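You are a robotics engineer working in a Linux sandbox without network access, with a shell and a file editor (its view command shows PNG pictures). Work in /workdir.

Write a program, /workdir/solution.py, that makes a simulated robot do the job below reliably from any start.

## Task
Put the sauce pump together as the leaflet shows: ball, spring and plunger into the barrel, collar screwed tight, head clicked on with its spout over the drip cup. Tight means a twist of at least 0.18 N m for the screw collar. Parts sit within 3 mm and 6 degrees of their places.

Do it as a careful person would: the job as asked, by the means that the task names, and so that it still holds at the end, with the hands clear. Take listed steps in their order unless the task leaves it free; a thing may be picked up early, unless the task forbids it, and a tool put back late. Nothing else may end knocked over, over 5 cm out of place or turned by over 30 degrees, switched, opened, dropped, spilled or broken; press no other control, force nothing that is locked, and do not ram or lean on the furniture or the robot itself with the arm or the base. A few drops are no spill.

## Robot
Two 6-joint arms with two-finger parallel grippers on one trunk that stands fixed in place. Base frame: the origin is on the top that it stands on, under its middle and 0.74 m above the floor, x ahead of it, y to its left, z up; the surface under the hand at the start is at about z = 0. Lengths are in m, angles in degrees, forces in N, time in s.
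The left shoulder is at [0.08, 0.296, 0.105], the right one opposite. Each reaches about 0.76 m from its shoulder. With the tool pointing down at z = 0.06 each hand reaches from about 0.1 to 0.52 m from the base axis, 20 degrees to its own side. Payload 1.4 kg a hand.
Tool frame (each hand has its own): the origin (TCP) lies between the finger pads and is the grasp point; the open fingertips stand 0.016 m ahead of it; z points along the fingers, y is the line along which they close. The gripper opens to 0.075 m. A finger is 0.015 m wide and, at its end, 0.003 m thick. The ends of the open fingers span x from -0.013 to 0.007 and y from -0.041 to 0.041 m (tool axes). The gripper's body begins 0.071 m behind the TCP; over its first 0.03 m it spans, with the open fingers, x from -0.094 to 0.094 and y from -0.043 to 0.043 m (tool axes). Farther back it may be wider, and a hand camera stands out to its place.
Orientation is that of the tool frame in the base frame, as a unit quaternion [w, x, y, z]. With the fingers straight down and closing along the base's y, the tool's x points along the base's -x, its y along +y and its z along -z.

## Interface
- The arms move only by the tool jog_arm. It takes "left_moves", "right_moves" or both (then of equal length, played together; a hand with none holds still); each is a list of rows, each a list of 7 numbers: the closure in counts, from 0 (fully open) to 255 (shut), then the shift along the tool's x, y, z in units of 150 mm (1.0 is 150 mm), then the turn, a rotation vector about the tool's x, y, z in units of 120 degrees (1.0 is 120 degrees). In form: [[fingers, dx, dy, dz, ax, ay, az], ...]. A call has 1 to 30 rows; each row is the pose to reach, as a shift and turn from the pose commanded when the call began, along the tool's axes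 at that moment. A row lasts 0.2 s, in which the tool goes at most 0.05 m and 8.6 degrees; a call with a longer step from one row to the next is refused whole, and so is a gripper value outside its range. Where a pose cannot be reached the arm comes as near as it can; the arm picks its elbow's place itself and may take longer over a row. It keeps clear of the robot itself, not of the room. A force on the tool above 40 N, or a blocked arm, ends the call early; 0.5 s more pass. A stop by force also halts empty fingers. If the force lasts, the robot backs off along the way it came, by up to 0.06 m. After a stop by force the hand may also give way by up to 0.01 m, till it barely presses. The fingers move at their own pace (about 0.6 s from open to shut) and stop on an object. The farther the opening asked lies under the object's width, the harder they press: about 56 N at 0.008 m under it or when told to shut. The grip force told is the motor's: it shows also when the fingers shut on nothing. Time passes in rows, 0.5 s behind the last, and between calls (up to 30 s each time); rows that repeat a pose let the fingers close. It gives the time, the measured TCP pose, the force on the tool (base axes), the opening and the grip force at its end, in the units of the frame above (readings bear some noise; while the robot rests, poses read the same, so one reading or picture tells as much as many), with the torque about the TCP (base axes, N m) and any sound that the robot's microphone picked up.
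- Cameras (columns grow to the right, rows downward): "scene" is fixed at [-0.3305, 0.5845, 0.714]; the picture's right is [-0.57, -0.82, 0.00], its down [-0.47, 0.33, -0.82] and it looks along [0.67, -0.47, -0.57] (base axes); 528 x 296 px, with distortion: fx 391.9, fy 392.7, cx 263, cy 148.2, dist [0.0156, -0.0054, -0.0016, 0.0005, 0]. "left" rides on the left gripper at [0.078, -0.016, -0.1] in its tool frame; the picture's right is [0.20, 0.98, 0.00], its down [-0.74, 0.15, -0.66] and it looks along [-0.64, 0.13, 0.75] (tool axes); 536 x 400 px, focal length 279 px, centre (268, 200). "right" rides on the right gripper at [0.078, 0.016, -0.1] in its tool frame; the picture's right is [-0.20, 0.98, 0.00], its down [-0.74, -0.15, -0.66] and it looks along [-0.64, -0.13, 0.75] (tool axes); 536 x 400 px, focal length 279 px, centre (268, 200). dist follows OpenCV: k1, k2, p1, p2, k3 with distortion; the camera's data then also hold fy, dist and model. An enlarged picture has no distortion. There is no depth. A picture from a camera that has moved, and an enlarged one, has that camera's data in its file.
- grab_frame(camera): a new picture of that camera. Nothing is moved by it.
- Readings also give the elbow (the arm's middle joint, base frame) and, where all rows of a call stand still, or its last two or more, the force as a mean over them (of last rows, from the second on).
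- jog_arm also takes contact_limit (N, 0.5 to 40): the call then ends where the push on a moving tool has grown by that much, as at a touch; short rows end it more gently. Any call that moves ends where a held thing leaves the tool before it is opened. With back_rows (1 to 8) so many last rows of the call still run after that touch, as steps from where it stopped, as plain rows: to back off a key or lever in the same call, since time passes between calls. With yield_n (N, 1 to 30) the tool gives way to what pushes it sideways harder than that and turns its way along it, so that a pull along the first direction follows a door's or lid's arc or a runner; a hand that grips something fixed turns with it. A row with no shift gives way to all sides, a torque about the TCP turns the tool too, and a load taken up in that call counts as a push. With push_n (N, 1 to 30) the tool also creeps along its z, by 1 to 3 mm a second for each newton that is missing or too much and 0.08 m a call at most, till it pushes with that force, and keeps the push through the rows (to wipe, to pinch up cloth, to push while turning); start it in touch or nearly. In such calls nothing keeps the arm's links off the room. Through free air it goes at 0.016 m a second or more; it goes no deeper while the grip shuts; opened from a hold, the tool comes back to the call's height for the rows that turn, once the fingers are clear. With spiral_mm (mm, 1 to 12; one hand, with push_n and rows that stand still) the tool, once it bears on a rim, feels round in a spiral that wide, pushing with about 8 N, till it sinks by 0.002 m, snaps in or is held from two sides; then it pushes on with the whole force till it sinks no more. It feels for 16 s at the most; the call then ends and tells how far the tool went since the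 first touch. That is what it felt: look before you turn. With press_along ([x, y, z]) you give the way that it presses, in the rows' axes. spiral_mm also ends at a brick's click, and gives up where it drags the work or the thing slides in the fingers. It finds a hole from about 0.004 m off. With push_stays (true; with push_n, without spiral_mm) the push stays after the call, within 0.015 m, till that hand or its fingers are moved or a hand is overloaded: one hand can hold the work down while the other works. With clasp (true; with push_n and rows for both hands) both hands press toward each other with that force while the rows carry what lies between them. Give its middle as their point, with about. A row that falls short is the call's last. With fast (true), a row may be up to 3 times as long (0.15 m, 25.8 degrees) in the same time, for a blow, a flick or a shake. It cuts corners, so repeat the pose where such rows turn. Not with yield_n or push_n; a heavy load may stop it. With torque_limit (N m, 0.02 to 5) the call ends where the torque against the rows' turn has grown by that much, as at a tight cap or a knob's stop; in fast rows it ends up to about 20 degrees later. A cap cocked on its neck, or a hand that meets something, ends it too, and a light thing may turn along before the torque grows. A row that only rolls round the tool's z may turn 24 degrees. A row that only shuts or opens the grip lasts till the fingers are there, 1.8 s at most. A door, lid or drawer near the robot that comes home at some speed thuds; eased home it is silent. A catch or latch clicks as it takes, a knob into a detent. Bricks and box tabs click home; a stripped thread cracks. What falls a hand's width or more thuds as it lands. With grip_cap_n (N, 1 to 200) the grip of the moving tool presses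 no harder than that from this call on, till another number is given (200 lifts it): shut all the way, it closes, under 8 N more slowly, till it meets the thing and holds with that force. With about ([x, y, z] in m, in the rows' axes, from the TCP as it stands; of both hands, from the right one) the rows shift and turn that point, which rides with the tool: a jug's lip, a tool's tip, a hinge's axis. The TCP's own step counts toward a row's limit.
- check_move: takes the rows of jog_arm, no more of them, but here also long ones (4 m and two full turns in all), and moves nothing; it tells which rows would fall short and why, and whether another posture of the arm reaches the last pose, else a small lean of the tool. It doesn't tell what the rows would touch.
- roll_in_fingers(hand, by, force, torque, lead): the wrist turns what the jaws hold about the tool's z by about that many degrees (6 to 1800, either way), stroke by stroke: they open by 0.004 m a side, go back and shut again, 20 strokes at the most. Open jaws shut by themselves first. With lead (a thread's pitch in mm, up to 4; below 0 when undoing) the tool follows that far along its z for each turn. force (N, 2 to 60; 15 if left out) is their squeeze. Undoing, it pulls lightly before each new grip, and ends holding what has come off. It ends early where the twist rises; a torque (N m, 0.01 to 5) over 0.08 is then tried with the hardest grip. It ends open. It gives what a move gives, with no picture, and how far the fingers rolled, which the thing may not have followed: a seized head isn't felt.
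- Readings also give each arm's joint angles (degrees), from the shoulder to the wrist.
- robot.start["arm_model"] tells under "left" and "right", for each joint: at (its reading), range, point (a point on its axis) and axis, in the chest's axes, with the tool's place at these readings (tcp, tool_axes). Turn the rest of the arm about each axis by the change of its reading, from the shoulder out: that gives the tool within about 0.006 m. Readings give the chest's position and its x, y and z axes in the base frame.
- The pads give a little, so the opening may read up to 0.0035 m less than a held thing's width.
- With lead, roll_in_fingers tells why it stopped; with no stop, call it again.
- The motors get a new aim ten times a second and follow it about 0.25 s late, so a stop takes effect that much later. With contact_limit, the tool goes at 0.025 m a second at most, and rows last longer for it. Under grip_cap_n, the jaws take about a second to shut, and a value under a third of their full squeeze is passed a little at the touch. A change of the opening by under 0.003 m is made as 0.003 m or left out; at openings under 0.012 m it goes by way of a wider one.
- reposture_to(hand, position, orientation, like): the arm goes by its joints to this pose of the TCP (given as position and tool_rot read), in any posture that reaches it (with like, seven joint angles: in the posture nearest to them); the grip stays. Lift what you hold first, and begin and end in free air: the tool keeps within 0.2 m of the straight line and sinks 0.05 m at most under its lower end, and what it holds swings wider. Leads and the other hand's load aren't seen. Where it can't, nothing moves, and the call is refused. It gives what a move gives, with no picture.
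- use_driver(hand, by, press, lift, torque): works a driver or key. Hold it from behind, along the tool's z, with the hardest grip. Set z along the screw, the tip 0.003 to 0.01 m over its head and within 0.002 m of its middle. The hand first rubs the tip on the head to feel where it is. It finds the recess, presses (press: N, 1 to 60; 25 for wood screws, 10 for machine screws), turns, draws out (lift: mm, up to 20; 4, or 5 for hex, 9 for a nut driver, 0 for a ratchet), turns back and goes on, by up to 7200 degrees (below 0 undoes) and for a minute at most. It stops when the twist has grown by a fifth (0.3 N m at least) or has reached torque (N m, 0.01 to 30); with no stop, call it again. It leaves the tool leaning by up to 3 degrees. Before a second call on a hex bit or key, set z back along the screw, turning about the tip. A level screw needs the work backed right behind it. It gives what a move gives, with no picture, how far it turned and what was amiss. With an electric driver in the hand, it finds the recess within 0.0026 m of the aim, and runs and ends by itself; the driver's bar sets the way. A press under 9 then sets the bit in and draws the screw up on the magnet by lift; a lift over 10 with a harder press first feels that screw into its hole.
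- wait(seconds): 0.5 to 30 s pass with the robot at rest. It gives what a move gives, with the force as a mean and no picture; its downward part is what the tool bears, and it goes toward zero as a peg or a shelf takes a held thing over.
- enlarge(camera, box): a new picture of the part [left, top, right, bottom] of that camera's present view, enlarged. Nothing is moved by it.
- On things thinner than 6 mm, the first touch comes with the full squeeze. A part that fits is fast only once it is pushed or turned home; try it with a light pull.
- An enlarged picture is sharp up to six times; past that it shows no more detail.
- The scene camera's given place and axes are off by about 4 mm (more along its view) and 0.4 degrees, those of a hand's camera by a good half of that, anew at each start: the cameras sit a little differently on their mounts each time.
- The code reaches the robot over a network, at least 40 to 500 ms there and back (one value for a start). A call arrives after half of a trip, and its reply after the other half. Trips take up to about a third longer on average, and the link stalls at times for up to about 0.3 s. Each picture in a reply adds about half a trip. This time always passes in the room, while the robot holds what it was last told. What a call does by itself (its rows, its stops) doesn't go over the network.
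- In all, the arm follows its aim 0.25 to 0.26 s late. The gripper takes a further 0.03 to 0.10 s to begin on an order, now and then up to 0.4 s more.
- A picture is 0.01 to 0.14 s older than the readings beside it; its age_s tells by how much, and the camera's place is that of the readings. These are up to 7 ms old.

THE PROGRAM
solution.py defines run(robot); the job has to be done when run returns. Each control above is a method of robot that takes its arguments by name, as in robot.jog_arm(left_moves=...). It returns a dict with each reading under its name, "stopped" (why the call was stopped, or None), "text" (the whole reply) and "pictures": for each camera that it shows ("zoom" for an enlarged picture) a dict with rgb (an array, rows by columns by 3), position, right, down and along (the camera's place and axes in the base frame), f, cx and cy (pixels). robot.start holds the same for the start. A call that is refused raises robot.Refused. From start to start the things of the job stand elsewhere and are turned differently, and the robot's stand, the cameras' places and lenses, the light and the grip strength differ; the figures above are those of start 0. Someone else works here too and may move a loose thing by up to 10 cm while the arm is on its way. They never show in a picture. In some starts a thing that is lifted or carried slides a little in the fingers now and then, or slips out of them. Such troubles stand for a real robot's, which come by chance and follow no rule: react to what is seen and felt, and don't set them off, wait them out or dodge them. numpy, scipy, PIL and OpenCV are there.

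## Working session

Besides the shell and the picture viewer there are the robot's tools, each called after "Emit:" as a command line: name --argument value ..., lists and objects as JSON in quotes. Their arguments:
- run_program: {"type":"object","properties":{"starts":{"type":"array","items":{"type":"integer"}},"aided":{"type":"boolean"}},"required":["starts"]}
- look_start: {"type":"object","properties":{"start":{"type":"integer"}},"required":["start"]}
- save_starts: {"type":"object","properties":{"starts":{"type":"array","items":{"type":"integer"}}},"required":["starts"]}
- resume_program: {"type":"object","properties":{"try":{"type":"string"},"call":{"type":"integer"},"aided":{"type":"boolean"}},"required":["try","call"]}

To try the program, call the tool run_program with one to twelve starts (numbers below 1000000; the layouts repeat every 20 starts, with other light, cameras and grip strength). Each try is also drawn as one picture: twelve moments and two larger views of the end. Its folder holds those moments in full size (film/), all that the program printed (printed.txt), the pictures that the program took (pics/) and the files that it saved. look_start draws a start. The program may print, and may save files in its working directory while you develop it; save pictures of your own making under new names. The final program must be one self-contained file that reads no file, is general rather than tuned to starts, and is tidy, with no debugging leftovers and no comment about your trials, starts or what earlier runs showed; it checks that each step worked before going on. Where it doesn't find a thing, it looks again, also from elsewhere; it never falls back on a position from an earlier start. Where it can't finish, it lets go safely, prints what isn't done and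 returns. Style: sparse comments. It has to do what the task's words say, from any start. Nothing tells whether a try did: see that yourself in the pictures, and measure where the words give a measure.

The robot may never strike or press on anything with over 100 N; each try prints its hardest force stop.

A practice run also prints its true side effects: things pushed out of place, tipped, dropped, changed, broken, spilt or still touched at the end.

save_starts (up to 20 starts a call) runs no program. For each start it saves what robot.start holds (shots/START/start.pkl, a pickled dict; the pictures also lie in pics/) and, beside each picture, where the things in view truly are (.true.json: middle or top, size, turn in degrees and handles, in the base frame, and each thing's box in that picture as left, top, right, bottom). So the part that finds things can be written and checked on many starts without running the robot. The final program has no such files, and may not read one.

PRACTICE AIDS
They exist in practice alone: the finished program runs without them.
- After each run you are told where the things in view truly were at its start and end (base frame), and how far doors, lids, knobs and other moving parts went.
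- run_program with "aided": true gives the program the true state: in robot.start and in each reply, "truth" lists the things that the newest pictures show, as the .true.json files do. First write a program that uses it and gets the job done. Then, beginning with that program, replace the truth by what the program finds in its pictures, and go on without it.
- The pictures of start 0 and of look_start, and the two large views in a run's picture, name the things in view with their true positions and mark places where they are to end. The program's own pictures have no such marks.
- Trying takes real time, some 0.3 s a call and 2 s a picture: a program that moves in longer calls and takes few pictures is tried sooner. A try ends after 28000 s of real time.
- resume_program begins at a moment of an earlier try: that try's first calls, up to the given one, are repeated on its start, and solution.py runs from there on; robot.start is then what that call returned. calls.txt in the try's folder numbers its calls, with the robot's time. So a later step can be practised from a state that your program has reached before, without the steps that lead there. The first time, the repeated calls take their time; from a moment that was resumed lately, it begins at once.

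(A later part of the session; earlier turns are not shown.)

```bash
cd /workdir; cat src/e_scene.py src/f_arm.py src/g_plan.py
```

```text
# ---------------------------------------------------------------- the things on the bench

BOARDS = ("left board", "right board")
PARTS = ("lid", "barrel", "ball", "spring", "plunger", "collar", "ring", "head", "cup")
LOOSE = spread(3, 3, 5, 5)
FLAT = spread(3, 0.1, 0.05, 3)
LEVEL = np.eye(6)[[0, 1, 5]]


def turns(step, span=360):
    return [rz(a * DEG) for a in range(0, span, step)]


def leaning(tilt, step, span=360):
    return [R @ ry(tilt * DEG) for R in turns(step, span)]


ATTITUDES = {
    "left board": [rz(a * DEG) for a in range(-114, -60, 6)],
    "right board": [rz(a * DEG) for a in range(-114, -60, 6)],
    "leaflet": [rz(a * DEG) for a in range(-105, -74, 3)],
    "jar": turns(6),
    "lid": turns(10, 90),
    "barrel": [np.eye(3)] + leaning(21, 30) + leaning(88, 10),
    "ball": [np.eye(3)],
    "spring": [np.eye(3)] + leaning(90, 20, 180),
    "plunger": [np.eye(3)] + leaning(93, 10),
    "collar": [np.eye(3)] + leaning(17, 45),
    "ring": [np.eye(3)] + leaning(30, 45) + leaning(90, 45, 180),
    "head": turns(10),
    "cup": [np.eye(3)] + leaning(22, 45),
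}


class Scene:
    """The poses of the things, and the fitting that keeps them up to date."""

    def __init__(self):
        self.poses, self.support = {}, {}
        self.rng = np.random.default_rng(0)

    def bodies(self, *without):
        return [(shape_of(name), T) for name, T in self.poses.items() if name not in without]

    def floor(self, x, y):
        height = np.zeros(np.shape(x))
        for T in (self.poses[name] for name in BOARDS if name in self.poses):
            dx, dy = x - T[0, 3], y - T[1, 3]
            inside = (abs(dx * T[0, 0] + dy * T[1, 0]) < BOARD_HALF[0]) & (abs(dx * T[0, 1] + dy * T[1, 1]) < BOARD_HALF[1])
            height[inside] = BOARD_TOP
        return height

    def resting(self, name, R, places):
        """The poses in which the thing, turned by R, rests with its middle over the places."""
        shape = shape_of(name)
        points = shape.skin @ R.T
        points = points[points[:, 2] < points[:, 2].min() + BOARD_TOP]
        points = points[np.argsort(points[:, 2])][::1 + len(points) // 40]
        places = places - (R @ shape.middle)[:2]
        floor = self.floor(places[:, :1] + points[:, 0], places[:, 1:] + points[:, 1]) * (name in PARTS)
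        return pose(np.broadcast_to(R, (len(places), 3, 3)), np.c_[places, (floor - points[:, 2]).max(1)])

    def homes(self, name):
        """The rests that the boards have for the thing."""
        if name in RACK_HOLES:
            return [self.poses["left board"] @ pose(p=RACK_HOLES[name])]
        return [self.poses["right board"] @ pose(p=BALL_REST)] if name == "ball" else []

    def fits_in(self, name, T):
        shape = shape_of(name)
        others = self.bodies(name)
        return name not in PARTS or gap(apply(T, shape.skin), others, 0.005) > -4 * MM

    def polish(self, images, name, T, deviation, blurs):
        """The best pose near T, and its merit."""
        shape = shape_of(name)
        centred, back = T @ pose(p=shape.middle), pose(p=-shape.middle)
        step = climb(lambda steps, blur: likeness(images, shape, twisted(centred, steps) @ back, blur, 100),
                     deviation, np.array(blurs) * MM, self.rng, 200)
        T = twisted(centred, step) @ back
        return T, likeness(images, shape, T[None], blurs[-1] * MM, 400)[0]

    def candidates(self, images, name, x_range, y_range, count):
        """The likeliest resting poses within the area, well apart from each other."""
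        shape = shape_of(name)
        step = np.clip(shape.radius / 7, 4 * MM, 12 * MM)
        places = np.stack(np.meshgrid(np.arange(*x_range, step), np.arange(*y_range, step)), -1).reshape(-1, 2)
        poses = np.vstack([self.resting(name, R, places) for R in ATTITUDES[name]])
        merit = np.concatenate([likeness(images, shape, part, 1.2 * step, 16)
                                for part in np.array_split(poses, 1 + len(poses) // 8000)])
        poses = poses[np.argsort(-merit)[:4000]]
        poses = poses[np.argsort(-likeness(images, shape, poses, step, 100))]
        found = []
        marks = poses[:, :3, :3] @ shape.corners[::5].T + poses[:, :3, 3:]
        marks = np.c_[marks.min(2), marks.max(2), poses[:, :3, 1 if name in ("jar", "head") else 2] * 0.02]
        while len(poses) and len(found) < count:
            if self.fits_in(name, poses[0]):
                found.append(poses[0])
            apart = abs(marks - marks[0]).max(1) > 2.2 * step
            poses, marks = poses[apart], marks[apart]
        return found

    def search(self, shots, name, x_range=(0.08, 0.52), y_range=(-0.5, 0.52)):
        """Looks for the thing all over the area; returns the best pose and its merit."""
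        images = [shot.images[0] for shot in shots]
        deviation = spread(3, 2.5, 6, 5) if name in PARTS else spread(6, 0.1, 0.1, 3)
        if name == "spring":
            deviation[5] = 90 * DEG
        found = self.homes(name) + self.candidates(images, name, x_range, y_range, 6)
        found = [self.polish(images, name, T, deviation, (5, 4, 3, 2, 2, 1.5)) for T in found]
        return max(found, key=lambda item: item[1], default=(None, 0))

    def adjust(self, shots, free, reaches, fixed=(), learn=False):
        """Fits the free things (name: deviations), the shots and the arms' errors to the edges in the pictures."""
        arms = list({shot.arm.hand: shot.arm for shot in shots}.values())
        sizes = [len(arm.errors) for arm in arms] + [6] * (len(shots) + len(free))
        ends = np.cumsum(sizes)
        slot = {key: np.arange(end - size, end) for key, size, end in zip([*arms, *shots, *free], sizes, ends)}
        prior = np.zeros((ends[-1], ends[-1]))
        for key, at in slot.items():
            prior[np.ix_(at, at)] = key.knowledge if key in arms else np.diag((free[key] if key in free else Shot.DOUBT) ** -2)
        moved = np.zeros(ends[-1])
        for shot in shots:
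            moved[slot[shot]], moved[slot[shot.arm]] = shot.residue, shot.arm.errors - shot.arm.expected
        names, samples = [*free, *fixed], {}
        for round_, reach in enumerate(np.array(reaches) * MM):
            terms, tally = [], {name: np.zeros(2) for name in names}
            for shot in shots:
                chain, robot = shot.arm.sensitivity(shot.reading, shot.q), shot.robot_bodies()
                for image, name in itertools.product(shot.images, names):
                    T = self.poses[name]
                    if round_ % 3 == 0:
                        samples[image, name] = image.visible_edges(shape_of(name), T, self.bodies(), robot)
                    edges = samples[image, name]
                    if len(edges) < 4:
                        continue
                    points, normal, way, clarity, pixel = image.find_edges(edges, T, reach)
                    J = -np.c_[normal, np.cross(points - shot.camera[:3, 3], normal)]
                    J, at = np.c_[J @ chain, J], np.r_[slot[shot.arm], slot[shot]]
                    if name in free:
                        J, at = np.c_[J, normal, np.cross(points - T[:3, 3], normal)], np.r_[at, slot[name]]
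                    noise = np.hypot(0.7 * pixel, 0.3 * MM)
                    terms.append((at, J, way, clarity / (1.5 * noise) ** 2, np.maximum(reach / 2.5, noise)))
                    tally[name] += (clarity * (abs(way) < 1.3 * noise)) @ edges[:, 7], edges[:, 7].sum()
            step = np.zeros(len(moved))
            for _ in range(4):
                H, g = prior.copy(), -prior @ moved
                for at, J, way, weight, scale in terms:
                    weighted = J.T * (weight / (1 + ((way - J @ step[at]) / scale) ** 2) ** 2)
                    H[np.ix_(at, at)] += weighted @ J
                    g[at] += weighted @ way
                step = np.linalg.solve(H, g)
            moved += step
            for arm in arms:
                arm.errors = arm.errors + step[slot[arm]]
            for shot in shots:
                shot.residue = moved[slot[shot]]
                shot.place()
            for name in free:
                self.poses[name] = twisted(self.poses[name], step[slot[name]])
        self.support.update({name: (good / max(seen, 1), seen) for name, (good, seen) in tally.items()})
        for arm in arms:
            arm.refresh()
            if learn:
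                arm.expected, arm.knowledge = arm.errors, inv(inv(H)[np.ix_(slot[arm], slot[arm])])

    def find_board(self, shots, name):
        """Finds a board together with the gross errors of the wrist that looks at it."""
        arm, images, shape = shots[0].arm, [shot.images[0] for shot in shots], shape_of(name)
        gross = [9, 10, 11, 18]
        effects = {shot: arm.sensitivity(shot.reading, shot.q)[:, gross].T for shot in shots}
        y_range = (0.08, 0.42) if name == "left board" else (-0.36, 0.03)
        found = []
        for T in self.candidates(images, name, (0.2, 0.4), y_range, 3):
            def merit(steps, blur):
                def seen_from(image):
                    camera = image.shot.camera
                    return camera @ inv(twisted(camera, steps[:, 3:] @ effects[image.shot])) @ boards

                boards = twisted(T, steps[:, :3] @ LEVEL)
                return likeness(images, shape, seen_from, blur, 120)

            deviation = np.r_[0.015, 0.015, 4 * DEG, arm.DOUBT[gross] * 1.2]
            step = climb(merit, deviation, np.array([20, 16, 14, 12, 10, 8, 7, 6, 5, 4, 4]) * MM, self.rng, 600)
            found.append((merit(step[None], 4 * MM)[0], twisted(T, step[:3] @ LEVEL), step[3:]))
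        _, self.poses[name], arm.errors[gross] = max(found, key=lambda item: item[0])
        for shot in shots:
            shot.place()
        self.adjust(shots, {name: FLAT * [4, 4, 1, 1, 1, 1]}, (6, 4, 3, 2, 1.5))

    def join(self, left, right):
        """Brings what the right arm sees into line with what the left arm sees."""
        pivot = pose(p=right[0].arm.first_place)

        def merit(steps, blur):
            moves = twisted(pivot, steps @ LEVEL) @ inv(pivot)
            views = [(right, "jar", inv(moves)), (right, "left board", inv(moves)), (left, "right board", moves)]
            return sum(likeness([shot.images[0] for shot in shots], shape_of(name), move @ self.poses[name], blur, 150)
                       for shots, name, move in views)

        step = climb(merit, np.array([0.008, 0.008, 1.2 * DEG]), np.array([8, 7, 6, 5, 4, 3, 3]) * MM, self.rng) @ LEVEL
        right[0].arm.errors[16:] += step
        self.poses["right board"] = twisted(pivot, step) @ inv(pivot) @ self.poses["right board"]
        for shot in right:
            shot.place()

    def calibrate(self, shots):
        """Finds the boards, the jar and the leaflet, and the errors of both arms."""
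        left, right = ([shot for shot in shots if shot.arm.hand == hand] for hand in SIDE)
        for own in (left, right):
            own[0].arm.fit_mount(own)
            for shot in own:
                shot.place()
            own[0].arm.fit_grey(own)
            self.find_board(own, own[0].arm.hand + " board")
        self.poses["jar"] = self.search(left, "jar", (0.17, 0.38), (-0.12, 0.2))[0]
        self.adjust(left, {"left board": FLAT, "jar": FLAT}, (4, 3, 2, 1.5))
        self.join(left, right)
        self.adjust(shots, dict.fromkeys(self.poses, FLAT), (4, 3, 2, 1.5, 1, 1))
        self.poses["leaflet"] = self.search(left, "leaflet", (0.46, 0.65), (0.12, 0.5))[0]


# ---------------------------------------------------------------- moving an arm

WIDEST = 0.075


class Arm(ArmModel):
    """Moves one soft arm by joint steps, making up for the friction in its joints."""
    PLAY = np.array([0.15, 0.45, 0.3, 0.35, 0.15, 0.2]) * DEG
    STIFFNESS = np.array([80, 80, 80, 40, 10, 10.0])

    def __init__(self, robot, hand):
        super().__init__(hand, robot.start)
        self.robot, self.opening = robot, WIDEST
        self.aim, self.slack = self.q.copy(), np.zeros(6)
        self.held, self.grip = None, None

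    def send(self, aims, **options):
        """Plays the commanded joint angles as rows."""
        closure = float(np.clip(255 * (1 - self.opening / WIDEST), 0, 255))
        poses, last = [], forward(self.hand, self.aim)
        for q in aims:
            poses += line(poses[-1] if poses else last, forward(self.hand, q), 0.045, 8 * DEG)
        for first in range(0, len(poses), 30):
            steps = [between(np.eye(4), inv(last) @ T) for T in poses[first:first + 30]]
            rows = [[closure, *(step / np.repeat([0.15, 120 * DEG], 3)).tolist()] for step in steps]
            self.reply = self.robot.jog_arm(**{self.hand + "_moves": rows}, **options)
            self.read(self.reply)
            last = poses[first + len(rows) - 1]
            if self.reply["stopped"]:
                self.aim, self.slack = self.q.copy(), np.zeros(6)
                raise Setback(f"the {self.hand} arm was stopped: {self.reply['stopped']}")
        self.aim = aims[-1]

    def follow(self, path, lead=0, free=True):
        """Goes through the joint angles. In free air, what the arm trails by is taken for a fault of the aim."""
        aims, previous = [], self.q
        for q in path:
            self.slack = np.clip(self.slack + 3 * (q - previous), -self.PLAY, self.PLAY)
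            aims.append(q + self.slack + lead)
            previous = q
        self.send(aims)
        if free:
            self.slack = np.clip(self.aim - self.q, -self.PLAY, self.PLAY)
            self.aim = self.q + self.slack

    def path_to(self, T, length=0.008):
        """Joint angles along the straight line to the true pose T."""
        self.refresh()
        path = [self.joints(P) for P in line(self.tool(), T, length, 4 * DEG)]
        if min(joint_room(q) for q in path) < 0:
            raise Setback(f"the {self.hand} arm cannot reach")
        return path

    def slide(self, T, length=0.008):
        self.follow(self.path_to(T, length))

    def settle(self, T, point=(0, 0, 0), within=0.5 * MM, tries=8):
        """Corrects until the given point of the tool frame lies where it would in T."""
        for _ in range(tries):
            tool = self.tool()
            miss = apply(T, point) - apply(tool, point)
            twist = between(tool, T)[3:]
            if norm(miss * [1, 1, 0.5]) < within and norm(twist) < max(0.7 * DEG, within / 0.06):
                break
            J = jacobian(self.frames(self.q), apply(tool, point))
            step = np.linalg.solve(J, np.r_[miss, twist])
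            step[3:] *= abs(step[3:]) > 0.3 * DEG
            step[:3] = np.linalg.solve(J[:3, :3], miss - J[:3, 3:] @ step[3:])
            self.follow([self.q + step])

    def lead_for(self, force, q, point=(0, 0, 0)):
        """How far the command has to lead the joints for the hand to push with this force."""
        links = self.frames(q)
        return jacobian(links, apply(links[-1], point))[:3].T @ force / self.STIFFNESS

    def relax(self):
        self.slack = np.zeros(6)
        self.send([self.q.copy()] * 2)

    def fingers(self, opening, force=None):
        self.opening = min(opening, WIDEST)
        self.send([self.aim] * 2, **({"grip_cap_n": force} if force else {}))


# ---------------------------------------------------------------- planning

class Room:
    """How much room an arm has among the things."""

    def __init__(self, arm, loose, close=()):
        """The fingers are meant to come near the close bodies and the table."""
        self.arm, self.loose, self.close = arm, list(loose), list(close)
        self.loose += [(link_shape(0), pose(p=SHOULDER[hand])) for hand in SIDE]

    def clearance(self, q, width, load=None):
        links = self.arm.frames(q)
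        hand = hand_bodies(self.arm.hand, links[-1], width)
        fingers = skin_of(hand[:2])
        tips = (fingers - links[-1][:3, 3]) @ links[-1][:3, 2] > -0.02
        bulk = np.vstack([fingers[~tips], skin_of(hand[2:] + link_bodies(links)[2:])])
        fingers = fingers[tips]
        if load:
            fingers = np.vstack([fingers, apply(links[-1] @ load[1], load[0].skin)])
        near = min(gap(fingers, self.close), fingers[:, 2].min()) + 6 * MM * bool(self.close)
        return min(near, gap(fingers, self.loose), gap(bulk, self.loose + self.close), bulk[:, 2].min())


def route(room, start, goal, width, load, rng):
    """Corners of a clear path in joint space."""
    arm = room.arm
    ends = [(arm.frames(q)[-1][:3, 3], room.clearance(q, width, load) - 1 * MM) for q in (start, goal)]
    weights = np.array([0.4, 0.4, 0.35, 0.25, 0.2, 0.12])

    def spare(q):
        place = arm.frames(q)[-1][:3, 3]
        need = min(0.016, *(least + 0.15 * norm(place - end) for end, least in ends))
        return room.clearance(q, width, load) - need

    def clear(a, b):
        length, gone = abs(b - a) @ weights + 1e-9, 0
        while gone < length:
            left = spare(b + (a - b) * gone / length)
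            if left < 0:
                return False
            gone += left + 0.008
        return True

    def sample():
        q = start + (goal - start) * rng.uniform(-0.1, 1.1) + rng.normal(size=6) * np.array([15, 20, 20, 25, 12, 20]) * DEG
        return np.clip(q, LOWEST + 5 * DEG, HIGHEST - 5 * DEG)

    trees = [[[start]], [[goal]]]
    for attempt in range(400):
        own, other = trees[attempt % 2], trees[1 - attempt % 2]
        target = sample() if attempt else start
        branch = min(own, key=lambda b: abs(b[-1] - target) @ weights)
        target = branch[-1] + (target - branch[-1]) * min(1, 0.12 / (abs(target - branch[-1]) @ weights + 1e-9))
        if not clear(branch[-1], target):
            continue
        own.append(branch + [target])
        meeting = min(other, key=lambda b: abs(b[-1] - target) @ weights)
        if clear(target, meeting[-1]):
            path = (own[-1] + meeting[::-1])[::-1 if attempt % 2 else 1]
            corners = [path.pop(0)]
            while path:
                far = next(i for i in reversed(range(len(path))) if i == 0 or clear(corners[-1], path[i]))
                corners.append(path[far])
                del path[:far + 1]
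            return corners
    raise Setback(f"no clear way for the {arm.hand} arm")


class Handling:
    """How a part is held: its width, the heights on its axis that may lie at the pad's point, and the squeeze."""

    def __init__(self, width, heights, squeeze, pad=(-2, 0, 8), copies=24, length=None):
        self.width, self.heights, self.pad = width * MM, np.array(heights) * MM, np.array(pad) * MM
        self.squeeze, self.copies = squeeze, copies
        self.flips = [np.eye(4)] + ([pose(rx(np.pi), (0, 0, length * MM))] if length else [])

    def grasp(self, azimuth, tilt, height):
        return pose(pointing(azimuth, tilt), (0, 0, height)) @ pose(p=-self.pad)


HANDLING = {
    "lid": Handling(41, [26], 40, copies=4),
    "barrel": Handling(39, [115], 30),
    "ball": Handling(14, [7.5], 15, pad=(1.5, 0, 12)),
    "spring": Handling(22, [48, 40], 12, length=60),
    "plunger": Handling(12, [70, 85], 25),
    "collar": Handling(52, [26, 30], 40),
    "ring": Handling(26, [10], 15, pad=(0, 0, 10), length=12),
    "head": Handling(38, [21], 50, copies=1),
    "cup": Handling(52, [21], 12),
}
TILTS = np.array([5, 12, 20, 26, 32, 38, 45, 52, 60, 70, 80, 90, 98]) * DEG
STANDOFF = 0.035


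def raised(T, height):
    return shift(0, 0, height) @ T


def rate(room, stops):
    """The cost of going through the stops (tool pose, opening, load), or None if it cannot be done."""
    path = [room.arm.joints(T) for T, _, _ in stops]
    spare = min(joint_room(q) for q in path)
    if spare < 2.5 * DEG:
        return None
    clearance = 0.014
    for q, (_, width, load) in zip(path, stops):
        clearance = min(clearance, room.clearance(q, width, load))
        if clearance < 3.5 * MM:
            return None
    return 3 * DEG / min(spare, 15 * DEG) + 5 * MM / clearance + 0.3 * abs(path[0][4]) + 0.15 * abs(path[0][5])


class Move:
    """A way to take a part from where it is to a goal."""

    def __init__(self, cost, arm, start, take, goal, put, opening):
        self.cost, self.arm, self.opening = cost, arm, opening
        self.start, self.take, self.goal, self.put = start, take, goal, put


def ways_to_take(arm, name, start, tilt, height, room, lift):
    """Maps the step of the azimuth to the cost and the opening."""
    handling, found = HANDLING[name], {}
    for k in range(24):
        tool = start @ handling.grasp(k * 15 * DEG, tilt, height)
        for extra in (0.022, 0.012):
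            opening = min(handling.width + extra, WIDEST)
            cost = rate(room, [(raised(tool, h), opening, None) for h in (0, STANDOFF / 2, max(STANDOFF, lift))])
            if cost is not None:
                found[k] = cost + 8 * MM / extra, opening
                break
    return found


def ways_to_put(arm, name, goal, tilt, height, room, travel, steps):
    handling, found = HANDLING[name], {}
    for k in steps:
        tool = goal @ handling.grasp(k * 15 * DEG, tilt, height)
        stops = [(tool, handling.width + 0.01, None)] + [(raised(tool, h * travel), handling.width, None) for h in (0.5, 1)]
        cost = rate(room, stops)
        if cost is not None:
            found[k] = cost
    return found


def plan_move(arm, name, start, goal, taking, putting, lift, travel):
    """The cheapest grasp that serves at both ends, or None."""
    handling, best = HANDLING[name], None
    stride = 24 // handling.copies
    for tilt, height, flip in itertools.product(TILTS, handling.heights, handling.flips):
        toll = 0.8 * tilt + 0.2 * (height != handling.heights[0])
        if best and toll + 1.4 > best.cost:
            break
        takes = ways_to_take(arm, name, start @ flip, tilt, height, taking, lift)
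        steps = {(k + turn) % 24 for k in takes for turn in range(0, 24, stride)}
        puts = ways_to_put(arm, name, goal, tilt, height, putting, travel, steps)
        for (k, (cost, opening)), (j, more) in itertools.product(takes.items(), puts.items()):
            if (j - k) % stride == 0 and (not best or cost + more + toll < best.cost):
                grasps = [handling.grasp(i * 15 * DEG, tilt, height) for i in (k, j)]
                best = Move(cost + more + toll, arm, start @ flip, grasps[0], goal, grasps[1], opening)
    return best
```

```bash
cd /workdir; cat dev.py base.py build.py x1.py mont.py u2.py u12.py
```

```text
import os; os.environ['OPENBLAS_NUM_THREADS']='1'
import build,pickle,glob,time,sys
exec(compile(build.source(),'sol','exec'))
np.set_printoptions(precision=2,suppress=True,linewidth=170)
NAMES={'sauce pump jar':'jar','square pump lid':'lid','pump barrel':'barrel','valve ball':'ball','pump spring':'spring','pump plunger':'plunger','portion ring':'ring','drip cup':'cup','screw collar':'collar','spout head':'head','left pump board':'left board','right pump board':'right board','sauce pump leaflet':'leaflet'}
def load(run):
    run=glob.glob(f'/workdir/runs/{run}')[0]; log=pickle.load(open(run+'/log.pkl','rb'))
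    ids=sorted({os.path.basename(f).split('_')[0] for f in glob.glob(run+'/pics/*.png')},key=int)
    for i,(n,a,r) in zip(ids,[x for x in log if x[2]['pictures']]):
        for c,p in r['pictures'].items(): p['rgb']=cv2.imread(f'{run}/pics/{i}_{c}.png')[...,::-1].copy(); p['id']=int(i)
    return log
def truths(log):
    t={}
    for n,a,r in log:
        for x in r.get('truth',[]):
            if x['name'] in NAMES: t[NAMES[x['name']]]=x
    return t
def survey_shots(k):
    log=load(f'00[67]_start{k}'); arms={h:ArmModel(h,log[0][2]) for h in SIDE}; shots={h:[] for h in SIDE}
    for i,(n,a,r) in enumerate(log):
        if 'left_position' in r:
            for A in arms.values(): A.read(r)
        for h in SIDE:
            if h in r['pictures']: shots[h].append(Shot(arms[h],arms['left' if h=='right' else 'right'],r['pictures'][h]))
    return arms,shots,truths(log)
def offby(scene,name,t):
    T=scene.poses[name]; c=apply(T,shape_of(name).middle)
    return (c-t[name]['centre'])*1000, np.degrees(lean(T))-t[name]['tilt']
def draw(image,scene,names=None,scale=1,poses=None):
    im=cv2.resize(image.rgb[...,::-1],None,fx=scale,fy=scale,interpolation=cv2.INTER_CUBIC); poses=poses or scene.poses
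    for n in names or poses:
        e=image.visible_edges(shape_of(n),poses[n],[(shape_of(k),T) for k,T in poses.items()],image.shot.robot_bodies())
        for u in (image.project(outline(e,poses[n],image.shot.camera[:3,3])[0])+.5)*scale-.5: cv2.circle(im,(int(u[0]*8),int(u[1]*8)),6,(0,255,0),-1,cv2.LINE_AA,3)
    return im[::-1,::-1].copy()
def show(ims,cols=4,scale=1):
    ims=list(ims)
    while len(ims)%cols: ims.append(np.zeros_like(ims[0]))
    cv2.imwrite('/workdir/v/a.png',cv2.resize(np.vstack([np.hstack(ims[i:i+cols]) for i in range(0,len(ims),cols)]),None,fx=scale,fy=scale,interpolation=cv2.INTER_AREA))
def run_shots(run):
    log=load(run); arms={h:ArmModel(h,log[0][2]) for h in SIDE}; shots=[]; last={}
    for i,(n,a,r) in enumerate(log):
        if 'left_position' in r:
            for A in arms.values(): A.read(r)
        for c,p in r['pictures'].items():
            h=a.get('camera',c)
            if h not in SIDE: continue
            if c=='zoom' and h in last and norm(last[h].reading[:3,3]-p['position'])<3e-4: last[h].images.append(Image(last[h],p)); last[h].images[-1].id=p['id']
            elif c!='zoom': last[h]=Shot(arms[h],arms['left' if h=='right' else 'right'],p); last[h].images[0].id=p['id']; shots.append(last[h])
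    return arms,shots,log
import pickle, cv2, time
class Log:
    def __init__(s,robot): s.r=robot; s.start=robot.start; s.Refused=robot.Refused; s.items=[('start',{},s.strip(robot.start))]
    def strip(s,r):
        r=dict(r); r['pictures']={c:{k:v for k,v in p.items() if k!='rgb'} for c,p in r.get('pictures',{}).items()}; return r
    def __getattr__(s,n):
        def f(**k):
            r=getattr(s.r,n)(**k); s.items.append((n,k,s.strip(r))); return r
        return f
    def save(s): pickle.dump(s.items,open('log.pkl','wb'))
class Arm:
    def __init__(s,robot,hand): s.robot=robot; s.hand=hand; s.fingers=0; s.read(robot.start)
    def read(s,r):
        q=r[s.hand+'_tool_rot']; s.T=pose(Rot.from_quat([*q[1:],q[0]]).as_matrix(),r[s.hand+'_position']); s.q=joints(s.hand,r[s.hand+'_joint angles']); s.r=r
        s.F=np.array(r[s.hand+'_wrist_force']); s.M=np.array(r[s.hand+'_torque']); s.w=r[s.hand+'_gripper_width']
    def play(s,poses,**k):
        T0=inv(s.T)
        for i in range(0,len(poses),30):
            rows=[]
            for P in poses[i:i+30]:
                D=T0@P; rows.append([s.fingers,*(D[:3,3]/.15),*(Rot.from_matrix(D[:3,:3]).as_rotvec()/rad(120))])
            r=s.robot.jog_arm(**{s.hand+'_moves':[[float(x) for x in w] for w in rows]},**k); s.read(r); T0=inv(P)
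            if r['stopped']: break
        return r
    def line(s,T,step=.03,turn=7,hold=0,**k):
        D=inv(s.T)@T; v=Rot.from_matrix(D[:3,:3]).as_rotvec()
        n=int(max(1,np.ceil(np.linalg.norm(D[:3,3])/step),np.ceil(np.linalg.norm(v)/rad(turn))))
        return s.play([s.T@pose(rot(v*i/n),D[:3,3]*i/n) for i in range(1,n+1)]+[T]*hold,**k)
    def err(s,T):
        return np.round(np.r_[(s.T[:3,3]-T[:3,3])*1000,np.degrees(Rot.from_matrix(s.T[:3,:3]@T[:3,:3].T).as_rotvec())],1)
    def grab(s): return s.robot.grab_frame(camera=s.hand)
    def zoom_at(s,p,size,cam=None):
        c=cam['pictures']; c=c[list(c)[0]]; v=np.array(p)-c['position']; z=v@c['along']
        u=c['cx']+c['f']*(v@c['right'])/z; w=c['cy']+c['f']*(v@c['down'])/z; h=c['f']*size/z/2
        H,W=c['rgb'].shape[:2]
        try: return s.robot.enlarge(camera=list(cam['pictures'])[0],box=[int(max(0,u-h*1.3)),int(max(0,w-h)),int(min(W,u+h*1.3)),int(min(H,w+h))])
        except s.robot.Refused as e: print('refused',e)
def truth(r):
    t=r['truth']; t=t['things'] if isinstance(t,dict) else t
    return {x['name']:x for x in t}
import glob,sys
def source(upto='z'):
    return ''.join(open(f).read() for f in sorted(glob.glob('/workdir/src/*.py')) if f.split('/')[-1][0]<=upto)
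if __name__=='__main__':
    s=source().rstrip()+'\n'
    for extra in sys.argv[1:]: s+='\n\n'+open(extra).read()
    open('/workdir/solution.py','w').write(s); print(len(s.splitlines()),'lines')
def run(robot):
    A=ArmModel('right',robot.start); h='right'; st={'aim':A.reading.copy()}
    def go(poses,fingers=0,**k):
        B=inv(st['aim']); rows=[[fingers,*map(float,(B@P)[:3,3]/.15),*map(float,Rotation.from_matrix((B@P)[:3,:3]).as_rotvec()/(120*DEG))] for P in poses]
        r=robot.jog_arm(right_moves=rows,**k); A.read(r); st['aim']=poses[-1]; return r
    Q=lambda:joints_for(h,A.reading@A.stated_mount@inv(A.stated_mount))
    np.set_printoptions(precision=2,suppress=True,linewidth=200)
    T=pose(pointing(0,30*DEG),(.45,-.33,.2)); go(line(st['aim'],T)); q0=joints_for(h,T); print('err',np.degrees(Q()-q0))
    E=lambda P:between(P,A.reading)*[1e3,1e3,1e3,57,57,57]
    for i in range(4): go([T]); print('same',E(T))
    for s in (1,-1,1):
        go([forward(h,q0+s*1.5*DEG)]*2)
        go([forward(h,q0+a*DEG) for a in(0,-1.2,-1.2,.9,.9,-.7,-.7,.5,.5,-.3,-.3,0)]); print('dither',np.degrees(Q()-q0),E(T))
    for s in (1,-1):
        go([forward(h,q0+s*1.5*DEG)]*2); go([T]); print('plain',np.degrees(Q()-q0),end=' '); A.read(robot.wait(seconds=2)); print(np.degrees(Q()-q0))
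    for i in range(1,11):
        P=shift(0,0,-.003*i)@T; go([P]); print('down',E(P),A.force)
    T=pose(pointing(0,20*DEG),(.45,-.33,.04)); go(line(st['aim'],T),255); z=.04
    for i in range(22):
        z-=.003; P=T.copy(); P[2,3]=z; r=go([P]*3,255); print(round(z*1e3),A.reading[:3,3]*1000,A.force,r['stopped'])
        if A.force[2]>25: break
    go(line(st['aim'],T),255); print(A.reading[:3,3]*1000,A.force)
    P=T.copy(); P[2,3]=-.01; r=go(line(T,P,.003),255,contact_limit=4); print(A.reading[:3,3]*1000,A.force,r['stopped']); 
    st['aim']=A.reading.copy(); r=go([A.reading]*3,255); print(A.reading[:3,3]*1000,A.force)
    r=go([st['aim']]*10,255,push_n=10,press_along=[float(x) for x in -A.reading[2,:3]]); print(A.reading[:3,3]*1000,A.force,r['stopped'],[ (k,v) for k,v in r.items() if not k.startswith(('left_','right_','chest','text','pictures'))])
    st['aim']=A.reading.copy(); r=go([A.reading]*3,255); print(A.reading[:3,3]*1000,A.force)
    go(line(st['aim'],T),255); print(A.reading[:3,3]*1000,A.force)
import sys,cv2,glob,numpy as np
def mont(files,out,cols=3,scale=1.0,flip=True):
    ims=[]
    for f in files:
        im=cv2.imread(f) if isinstance(f,str) else f
        if flip and im.shape[0]==400: im=im[::-1,::-1].copy()
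        c=np.zeros((max(400,im.shape[0]),max(536,im.shape[1]),3),np.uint8); c[:im.shape[0],:im.shape[1]]=im
        if isinstance(f,str): cv2.putText(c,f.split('/')[-1][:-4],(5,18),0,.6,(0,255,255),2)
        ims.append(c)
    while len(ims)%cols: ims.append(np.zeros_like(ims[0]))
    M=np.vstack([np.hstack(ims[i:i+cols]) for i in range(0,len(ims),cols)])
    cv2.imwrite(out,cv2.resize(M,None,fx=scale,fy=scale,interpolation=cv2.INTER_AREA if scale<1 else cv2.INTER_CUBIC))
if __name__=='__main__':
    run=glob.glob('runs/'+sys.argv[1]+'*')[0]; cols=int(sys.argv[2]); sc=float(sys.argv[3])
    fs=[]
    for a in sys.argv[4:]:
        fs+=sorted(glob.glob(f'{run}/pics/{int(a):03d}_*.png')) if a.isdigit() else sorted(glob.glob(f'{run}/{a}'))
    mont(fs,'v/a.png',cols,sc)
from dev import *
from multiprocessing import Pool
def one(k):
    t0=time.time(); arms,shots,t=survey_shots(k); S=Scene(); al=shots['left']+shots['right']; S.calibrate(al); t1=time.time()-t0; m={}
    for n in ('lid','plunger','collar','head','ring','ball','barrel','cup','spring'):
        yr=(-0.0,.52) if n in('lid','plunger','barrel') else (-.5,.15)
        S.poses[n],m[n]=S.search(al,n,y_range=yr) if n not in('plunger','ball') else S.polish([s.images[0] for s in al],n,S.homes(n)[0],spread(2,1,2,2),(3,2,1.5))
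    t2=time.time()-t0
    S.adjust(al,{n:LOOSE if n in PARTS else FLAT for n in S.poses if n!='leaflet'},(2,1.5,1,1))
    S.adjust(al,{'leaflet':FLAT},(4,3,2))
    ns=['jar','left board','right board']; A=np.array([apply(S.poses[n],shape_of(n).middle) for n in ns]); B=np.array([t[n]['centre'] for n in ns])
    a,b=A-A.mean(0),B-B.mean(0); th=np.arctan2((a[:,0]*b[:,1]-a[:,1]*b[:,0]).sum(),(a[:,:2]*b[:,:2]).sum()); G=pose(rz(th),(B.mean(0)-rz(th)@A.mean(0))*[1,1,0])
    out=f'{k} g {(A.mean(0)-B.mean(0))[:2]*1000} {np.degrees(th):.1f}|'
    for n in S.poses:
        if n not in t: continue
        T=G@S.poses[n]; d=(apply(T,shape_of(n).middle)-t[n]['centre'])*1000; dt=np.degrees(lean(T))-t[n]['tilt']
        if norm(d)>(2.2 if n!='leaflet' else 12) or abs(dt)>2.5 or S.support[n][0]<.45: out+=f" {n[:4]} {norm(d):.1f}"+(f"/{dt:.0f}d" if abs(dt)>2.5 else '')+(f" m{m[n]:.2f}" if n in m else '')+f" s{S.support[n][0]:.1f}"
    pickle.dump((S.poses,{h:(A.errors,A.mount,A.grey) for h,A in arms.items()},[s.residue for s in al]),open(f'v/fit{k}.pkl','wb'))
    return out
if __name__=='__main__':
    for o in Pool(2).imap(one,map(int,sys.argv[1:])): print(o,flush=True)
from dev import *
from multiprocessing import Pool
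GOAL={'lid':(99,17),'barrel':(28+3,110),'ball':(147,12),'spring':(115,38),'plunger':(100,52),'collar':(115,104),'ring':(151,68),'head':(200,20),'cup':(8,15)}
def one(k):
    arms,al,t=survey_shots(k); poses,cal,res=pickle.load(open(f'v/fit{k}.pkl','rb')); S=Scene(); S.poses=poses
    for h,A in arms.items(): A.mount=cal[h][1]; A.refresh()
    for n in('barrel','spring'):
        if n in t and norm(apply(poses[n],shape_of(n).middle)-t[n]['centre'])>.025 or k==8 and n=='barrel':
            R=np.eye(3) if t[n]['tilt']<5 else rz(90*DEG if n=='barrel' else 0)@ry(88*DEG); poses[n]=pose(R,t[n]['centre']-R@shape_of(n).middle)
    out=f'{k}:'; done=['jar']; t0=time.time()
    for n,(z,tr) in GOAL.items():
        goal=poses['jar']@shift(0,-.101*(n=='cup'),z*MM); out+=' '+n[:3]
        for h,A in arms.items():
            close=[*BOARDS,n]; take=Room(A,S.bodies(*close),[(shape_of(x),poses[x]) for x in close])
            put=Room(A,S.bodies(n,*done),[(shape_of(x),poses[x]) for x in done])
            m=plan_move(A,n,poses[n],goal,take,put,.045,tr*MM)
            if m: out+=f' {h[0].upper()}{np.degrees(np.arccos(-m.take[2,2])):.0f}/{m.cost:.1f}'
        out+=';'; poses[n]=goal if n not in('ball','spring') else poses['jar']@shift(0,0,.04); done.append(n)
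    return out+f' {time.time()-t0:.0f}s'
if __name__=='__main__':
    for o in Pool(2).imap(one,map(int,sys.argv[1:])): print(o,flush=True)
```

View /workdir/start0/pics/000_scene.png

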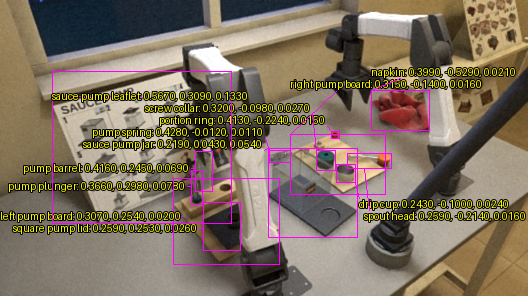

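```bash
cd /workdir; ls runs runs/004* runs/004*/pics v | head -150; head -c 3000 v/truth.txt; cat shots/0/pics/*scene*.true.json | head -c 5000
```

```text
runs:
002_start1
003_start10
004_start13
005_start13
006_start0
006_start1
006_start2
006_start3
006_start4
006_start5
006_start6
006_start7
006_start8
006_start9
007_start10
007_start11
007_start12
007_start13
007_start14
007_start15
007_start16
007_start17
007_start18
007_start19
008_start13
009_start13

runs/004_start13:
calls.txt
film
film.png
log.pkl
pics
printed.txt
solution.py

runs/004_start13/pics:
000_left.json
000_left.png
000_right.json
000_right.png
000_scene.json
000_scene.png
001_scene.json
001_scene.png
002_zoom.json
002_zoom.png
003_zoom.json
003_zoom.png
007_right.json
007_right.png
012_right.json
012_right.png
013_zoom.json
013_zoom.png
014_zoom.json
014_zoom.png
015_zoom.json
015_zoom.png
016_zoom.json
016_zoom.png
017_zoom.json
017_zoom.png
022_right.json
022_right.png
023_zoom.json
023_zoom.png
027_right.json
027_right.png
032_right.json
032_right.png
037_right.json
037_right.png
038_scene.json
038_scene.png
039_zoom.json
039_zoom.png
044_right.json
044_right.png
045_scene.json
045_scene.png
046_zoom.json
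046_zoom.png
050_left.json
050_left.png
055_left.json
055_left.png
056_zoom.json
056_zoom.png
057_zoom.json
057_zoom.png
061_left.json
061_left.png
063_zoom.json
063_zoom.png
064_zoom.json
064_zoom.png
068_left.json
068_left.png
073_left.json
073_left.png
078_left.json
078_left.png
079_zoom.json
079_zoom.png
080_zoom.json
080_zoom.png

v:
a.png
all13.pkl
all13b.pkl
b.png
cal13.pkl
cams13.pkl
fit0.pkl
fit1.pkl
fit10.pkl
fit11.pkl
fit12.pkl
fit13.pkl
fit14.pkl
fit15.pkl
fit16.pkl
fit17.pkl
fit18.pkl
fit19.pkl
fit2.pkl
fit3.pkl
fit4.pkl
fit5.pkl
fit6.pkl
fit7.pkl
fit8.pkl
fit9.pkl
scene_0.png
scene_12.png
scene_16.png
scene_4.png
scene_8.png
truth.txt
== 0 [-0.3305  0.5845  0.714 ] 391.9 (296, 528, 3) [0.3832, 0.2222, 0.1394] [0.3973, -0.2951, 0.119] 279.4 [-0.0003, 0.0002, 0.105]
    sauce pump jar       [0.219, 0.043, 0.054] [0.125, 0.2, 0.108] -82.0 0 [0.0, 0.108]
    square pump lid      [0.259, 0.253, 0.026] [0.114, 0.114, 0.034] -89.0 0 [0.009, 0.043]
    pump barrel          [0.416, 0.245, 0.069] [0.039, 0.037, 0.119] -85.0 0 [0.009, 0.128]
    valve ball           [0.395, -0.14, 0.027] [0.014, 0.014, 0.014] -90.0 0 [0.02, 0.034]
    pump spring          [0.428, -0.012, 0.011] [0.023, 0.022, 0.06] -10.0 90 [-0.003, 0.025]
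    pump plunger         [0.366, 0.298, 0.078] [0.023, 0.023, 0.113] -89.0 0 [0.021, 0.134]
    portion ring         [0.413, -0.224, 0.015] [0.026, 0.025, 0.012] -140.0 0 [0.009, 0.021]
    drip cup             [0.243, -0.1, 0.024] [0.052, 0.049, 0.03] -90.0 0 [0.009, 0.039]
    screw collar         [0.32, -0.098, 0.027] [0.053, 0.05, 0.036] -90.0 0 [0.009, 0.045]
    spout head           [0.259, -0.214, 0.016] [0.038, 0.127, 0.028] 140.0 2 [0.0, 0.033]
    left pump board      [0.307, 0.254, 0.02] [0.17, 0.23, 0.039] -89.0 0 [0.0, 0.039]
    sauce pump leaflet   [0.567, 0.309, 0.133] [0.42, 0.193, 0.265] -88.0 0 [0.0, 0.265]
    right pump board     [0.315, -0.14, 0.016] [0.17, 0.23, 0.031] -90.0 0 [0.0, 0.031]
    napkin               [0.399, -0.529, 0.021] None None None None
== 1 [-0.4168 -0.7395  0.8852] 391.9 (296, 528, 3) [0.3955, 0.2955, 0.113] [0.3977, -0.295, 0.1191] 279.4 [-0.0001, -0.0001, 0.1049]
    sauce pump jar       [0.28, -0.059, 0.054] [0.125, 0.2, 0.108] -97.0 0 [0.0, 0.108]
    square pump lid      [0.195, 0.163, 0.026] [0.114, 0.114, 0.034] -9.0 0 [0.009, 0.043]
    pump barrel          [0.41, 0.295, 0.017] [0.039, 0.037, 0.119] -171.0 88 [-0.01, 0.043]
    valve ball           [0.395, -0.25, 0.027] [0.014, 0.014, 0.014] -95.0 0 [0.02, 0.034]
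    pump spring          [0.462, -0.239, 0.011] [0.023, 0.022, 0.06] 80.0 90 [-0.003, 0.025]
    pump plunger         [0.36, 0.182, 0.078] [0.023, 0.023, 0.113] -89.0 0 [0.021, 0.134]
    portion ring         [0.422, -0.337, 0.012] [0.026, 0.025, 0.012] 6.0 35 [-0.003, 0.027]
    drip cup             [0.197, -0.185, 0.022] [0.052, 0.049, 0.03] -175.0 24 [-0.004, 0.048]
    screw collar         [0.312, -0.22, 0.027] [0.053, 0.05, 0.036] 90.0 0 [0.009, 0.045]
    spout head           [0.287, -0.286, 0.022] [0.038, 0.127, 0.028] -95.0 3 [0.004, 0.039]
    right pump board     [0.315, -0.243, 0.016] [0.17, 0.23, 0.031] -95.0 0 [0.0, 0.031]
    left pump board      [0.3, 0.139, 0.02] [0.17, 0.23, 0.039] -89.0 0 [0.0, 0.039]
    sauce pump leaflet   [0.585, 0.181, 0.133] [0.42, 0.193, 0.265] -93.0 0 [0.0, 0.265]
    napkin               [0.399, -0.629, 0.021] None None None None
== 2 [-0.0869  0.0079  0.6344] 189.5 (296, 528, 3) [0.3868, 0.2211, 0.1307] [0.3983, -0.295, 0.119] 279.4 [-0.0002, -0.0001, 0.105]
    sauce pump jar       [0.285, 0.071, 0.054] [0.125, 0.2, 0.108] -90.0 0 [0.0, 0.108]
    square pump lid{"time_s": 0.0, "things": [{"name": "sauce pump jar", "centre": [0.219, 0.043, 0.054], "size": [0.125, 0.2, 0.108], "yaw": -82.0, "tilt": 0, "foot_top_z": [0.0, 0.108], "box": [268, 148, 357, 237]}, {"name": "square pump lid", "centre": [0.259, 0.253, 0.026], "size": [0.114, 0.114, 0.034], "yaw": -89.0, "tilt": 0, "foot_top_z": [0.009, 0.043], "box": [203, 202, 240, 250]}, {"name": "pump barrel", "centre": [0.416, 0.245, 0.069], "size": [0.039, 0.037, 0.119], "yaw": -85.0, "tilt": 0, "foot_top_z": [0.009, 0.128], "box": [195, 151, 212, 191]}, {"name": "valve ball", "centre": [0.395, -0.14, 0.027], "size": [0.014, 0.014, 0.014], "yaw": -90.0, "tilt": 0, "foot_top_z": [0.02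, 0.034]}, {"name": "pump spring", "centre": [0.428, -0.012, 0.011], "size": [0.023, 0.022, 0.06], "yaw": -10.0, "tilt": 90, "foot_top_z": [-0.003, 0.025], "box": [269, 150, 290, 162]}, {"name": "pump plunger", "centre": [0.366, 0.298, 0.078], "size": [0.023, 0.023, 0.113], "yaw": -89.0, "tilt": 0, "foot_top_z": [0.021, 0.134], "box": [191, 170, 202, 204]}, {"name": "portion ring", "centre": [0.413, -0.224, 0.015], "size": [0.026, 0.025, 0.012], "yaw": -140.0, "tilt": 0, "foot_top_z": [0.009, 0.021], "box": [331, 131, 339, 138]}, {"name": "drip cup", "centre": [0.243, -0.1, 0.024], "size": [0.052, 0.049, 0.03], "yaw": -90.0, "tilt": 0, "foot_top_z": [0.009, 0.039], "box": [336, 164, 355, 182]}, {"name": "screw collar", "centre": [0.32, -0.098, 0.027], "size": [0.053, 0.05, 0.036], "yaw": -90.0, "tilt": 0, "foot_top_z": [0.009, 0.045], "box": [316, 150, 335, 170]}, {"name": "spout head", "centre": [0.259, -0.214, 0.016], "size": [0.038, 0.127, 0.028], "yaw": 140.0, "tilt": 2, "foot_top_z": [0.0, 0.033], "box": [347, 153, 391, 168]}, {"name": "left pump board", "centre": [0.307, 0.254, 0.02], "size": [0.17, 0.23, 0.039], "yaw": -89.0, "tilt": 0, "foot_top_z": [0.0, 0.039], "box": [173, 178, 279, 264]}, {"name": "sauce pump leaflet", "centre": [0.567, 0.309, 0.133], "size": [0.42, 0.193, 0.265], "yaw": -88.0, "tilt": 0, "foot_top_z": [0.0, 0.265], "box": [52, 71, 231, 223]}, {"name": "right pump board", "centre": [0.315, -0.14, 0.016], "size": [0.17, 0.23, 0.031], "yaw": -90.0, "tilt": 0, "foot_top_z": [0.0, 0.031], "box": [290, 134, 385, 194]}, {"name": "napkin", "centre": [0.399, -0.529, 0.021], "corners": [[0.255, -0.554, 0.014], [0.465, -0.612, 0.001], [0.52, -0.515, 0.001], [0.344, -0.44, 0.006]], "top_z": 0.067, "own_corners": [[0.52, -0.515, 0.001], [0.462, -0.596, 0.001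], [0.266, -0.547, 0.001], [0.421, -0.435, 0.015]], "lies_open": 0.26, "box": [371, 90, 429, 130]}]}
```

```bash
cd /workdir; python3 mont.py 004 3 0.9 13 14 15 16 17 23 56 57 63 64 79 80; ls runs/005*/pics/*.png | tr '\n' ' ' | sed 's/runs\/005_start13\/pics\///g'
```

```text
000_left.png 000_right.png 000_scene.png 004_right.png 005_zoom.png 006_zoom.png 009_right.png 011_right.png 012_zoom.png 013_zoom.png 015_right.png 024_left.png 030_left.png 031_zoom.png 032_scene.png 033_zoom.png 036_left.png 037_zoom.png 043_left.png 044_zoom.png 045_zoom.png 049_left.png 050_zoom.png 051_zoom.png 054_left.png 055_zoom.png 056_zoom.png 057_zoom.png 066_left.png 067_zoom.png 068_zoom.png 071_left.png 072_zoom.png 073_zoom.png 077_right.png 078_zoom.png 079_zoom.png 080_zoom.png 081_zoom.png 082_zoom.png 085_right.png 086_zoom.png 087_zoom.png 089_zoom.png 090_zoom.png 091_zoom.png 092_zoom.png 095_right.png 096_zoom.png 097_zoom.png 101_right.png 102_zoom.png 103_zoom.png 
```

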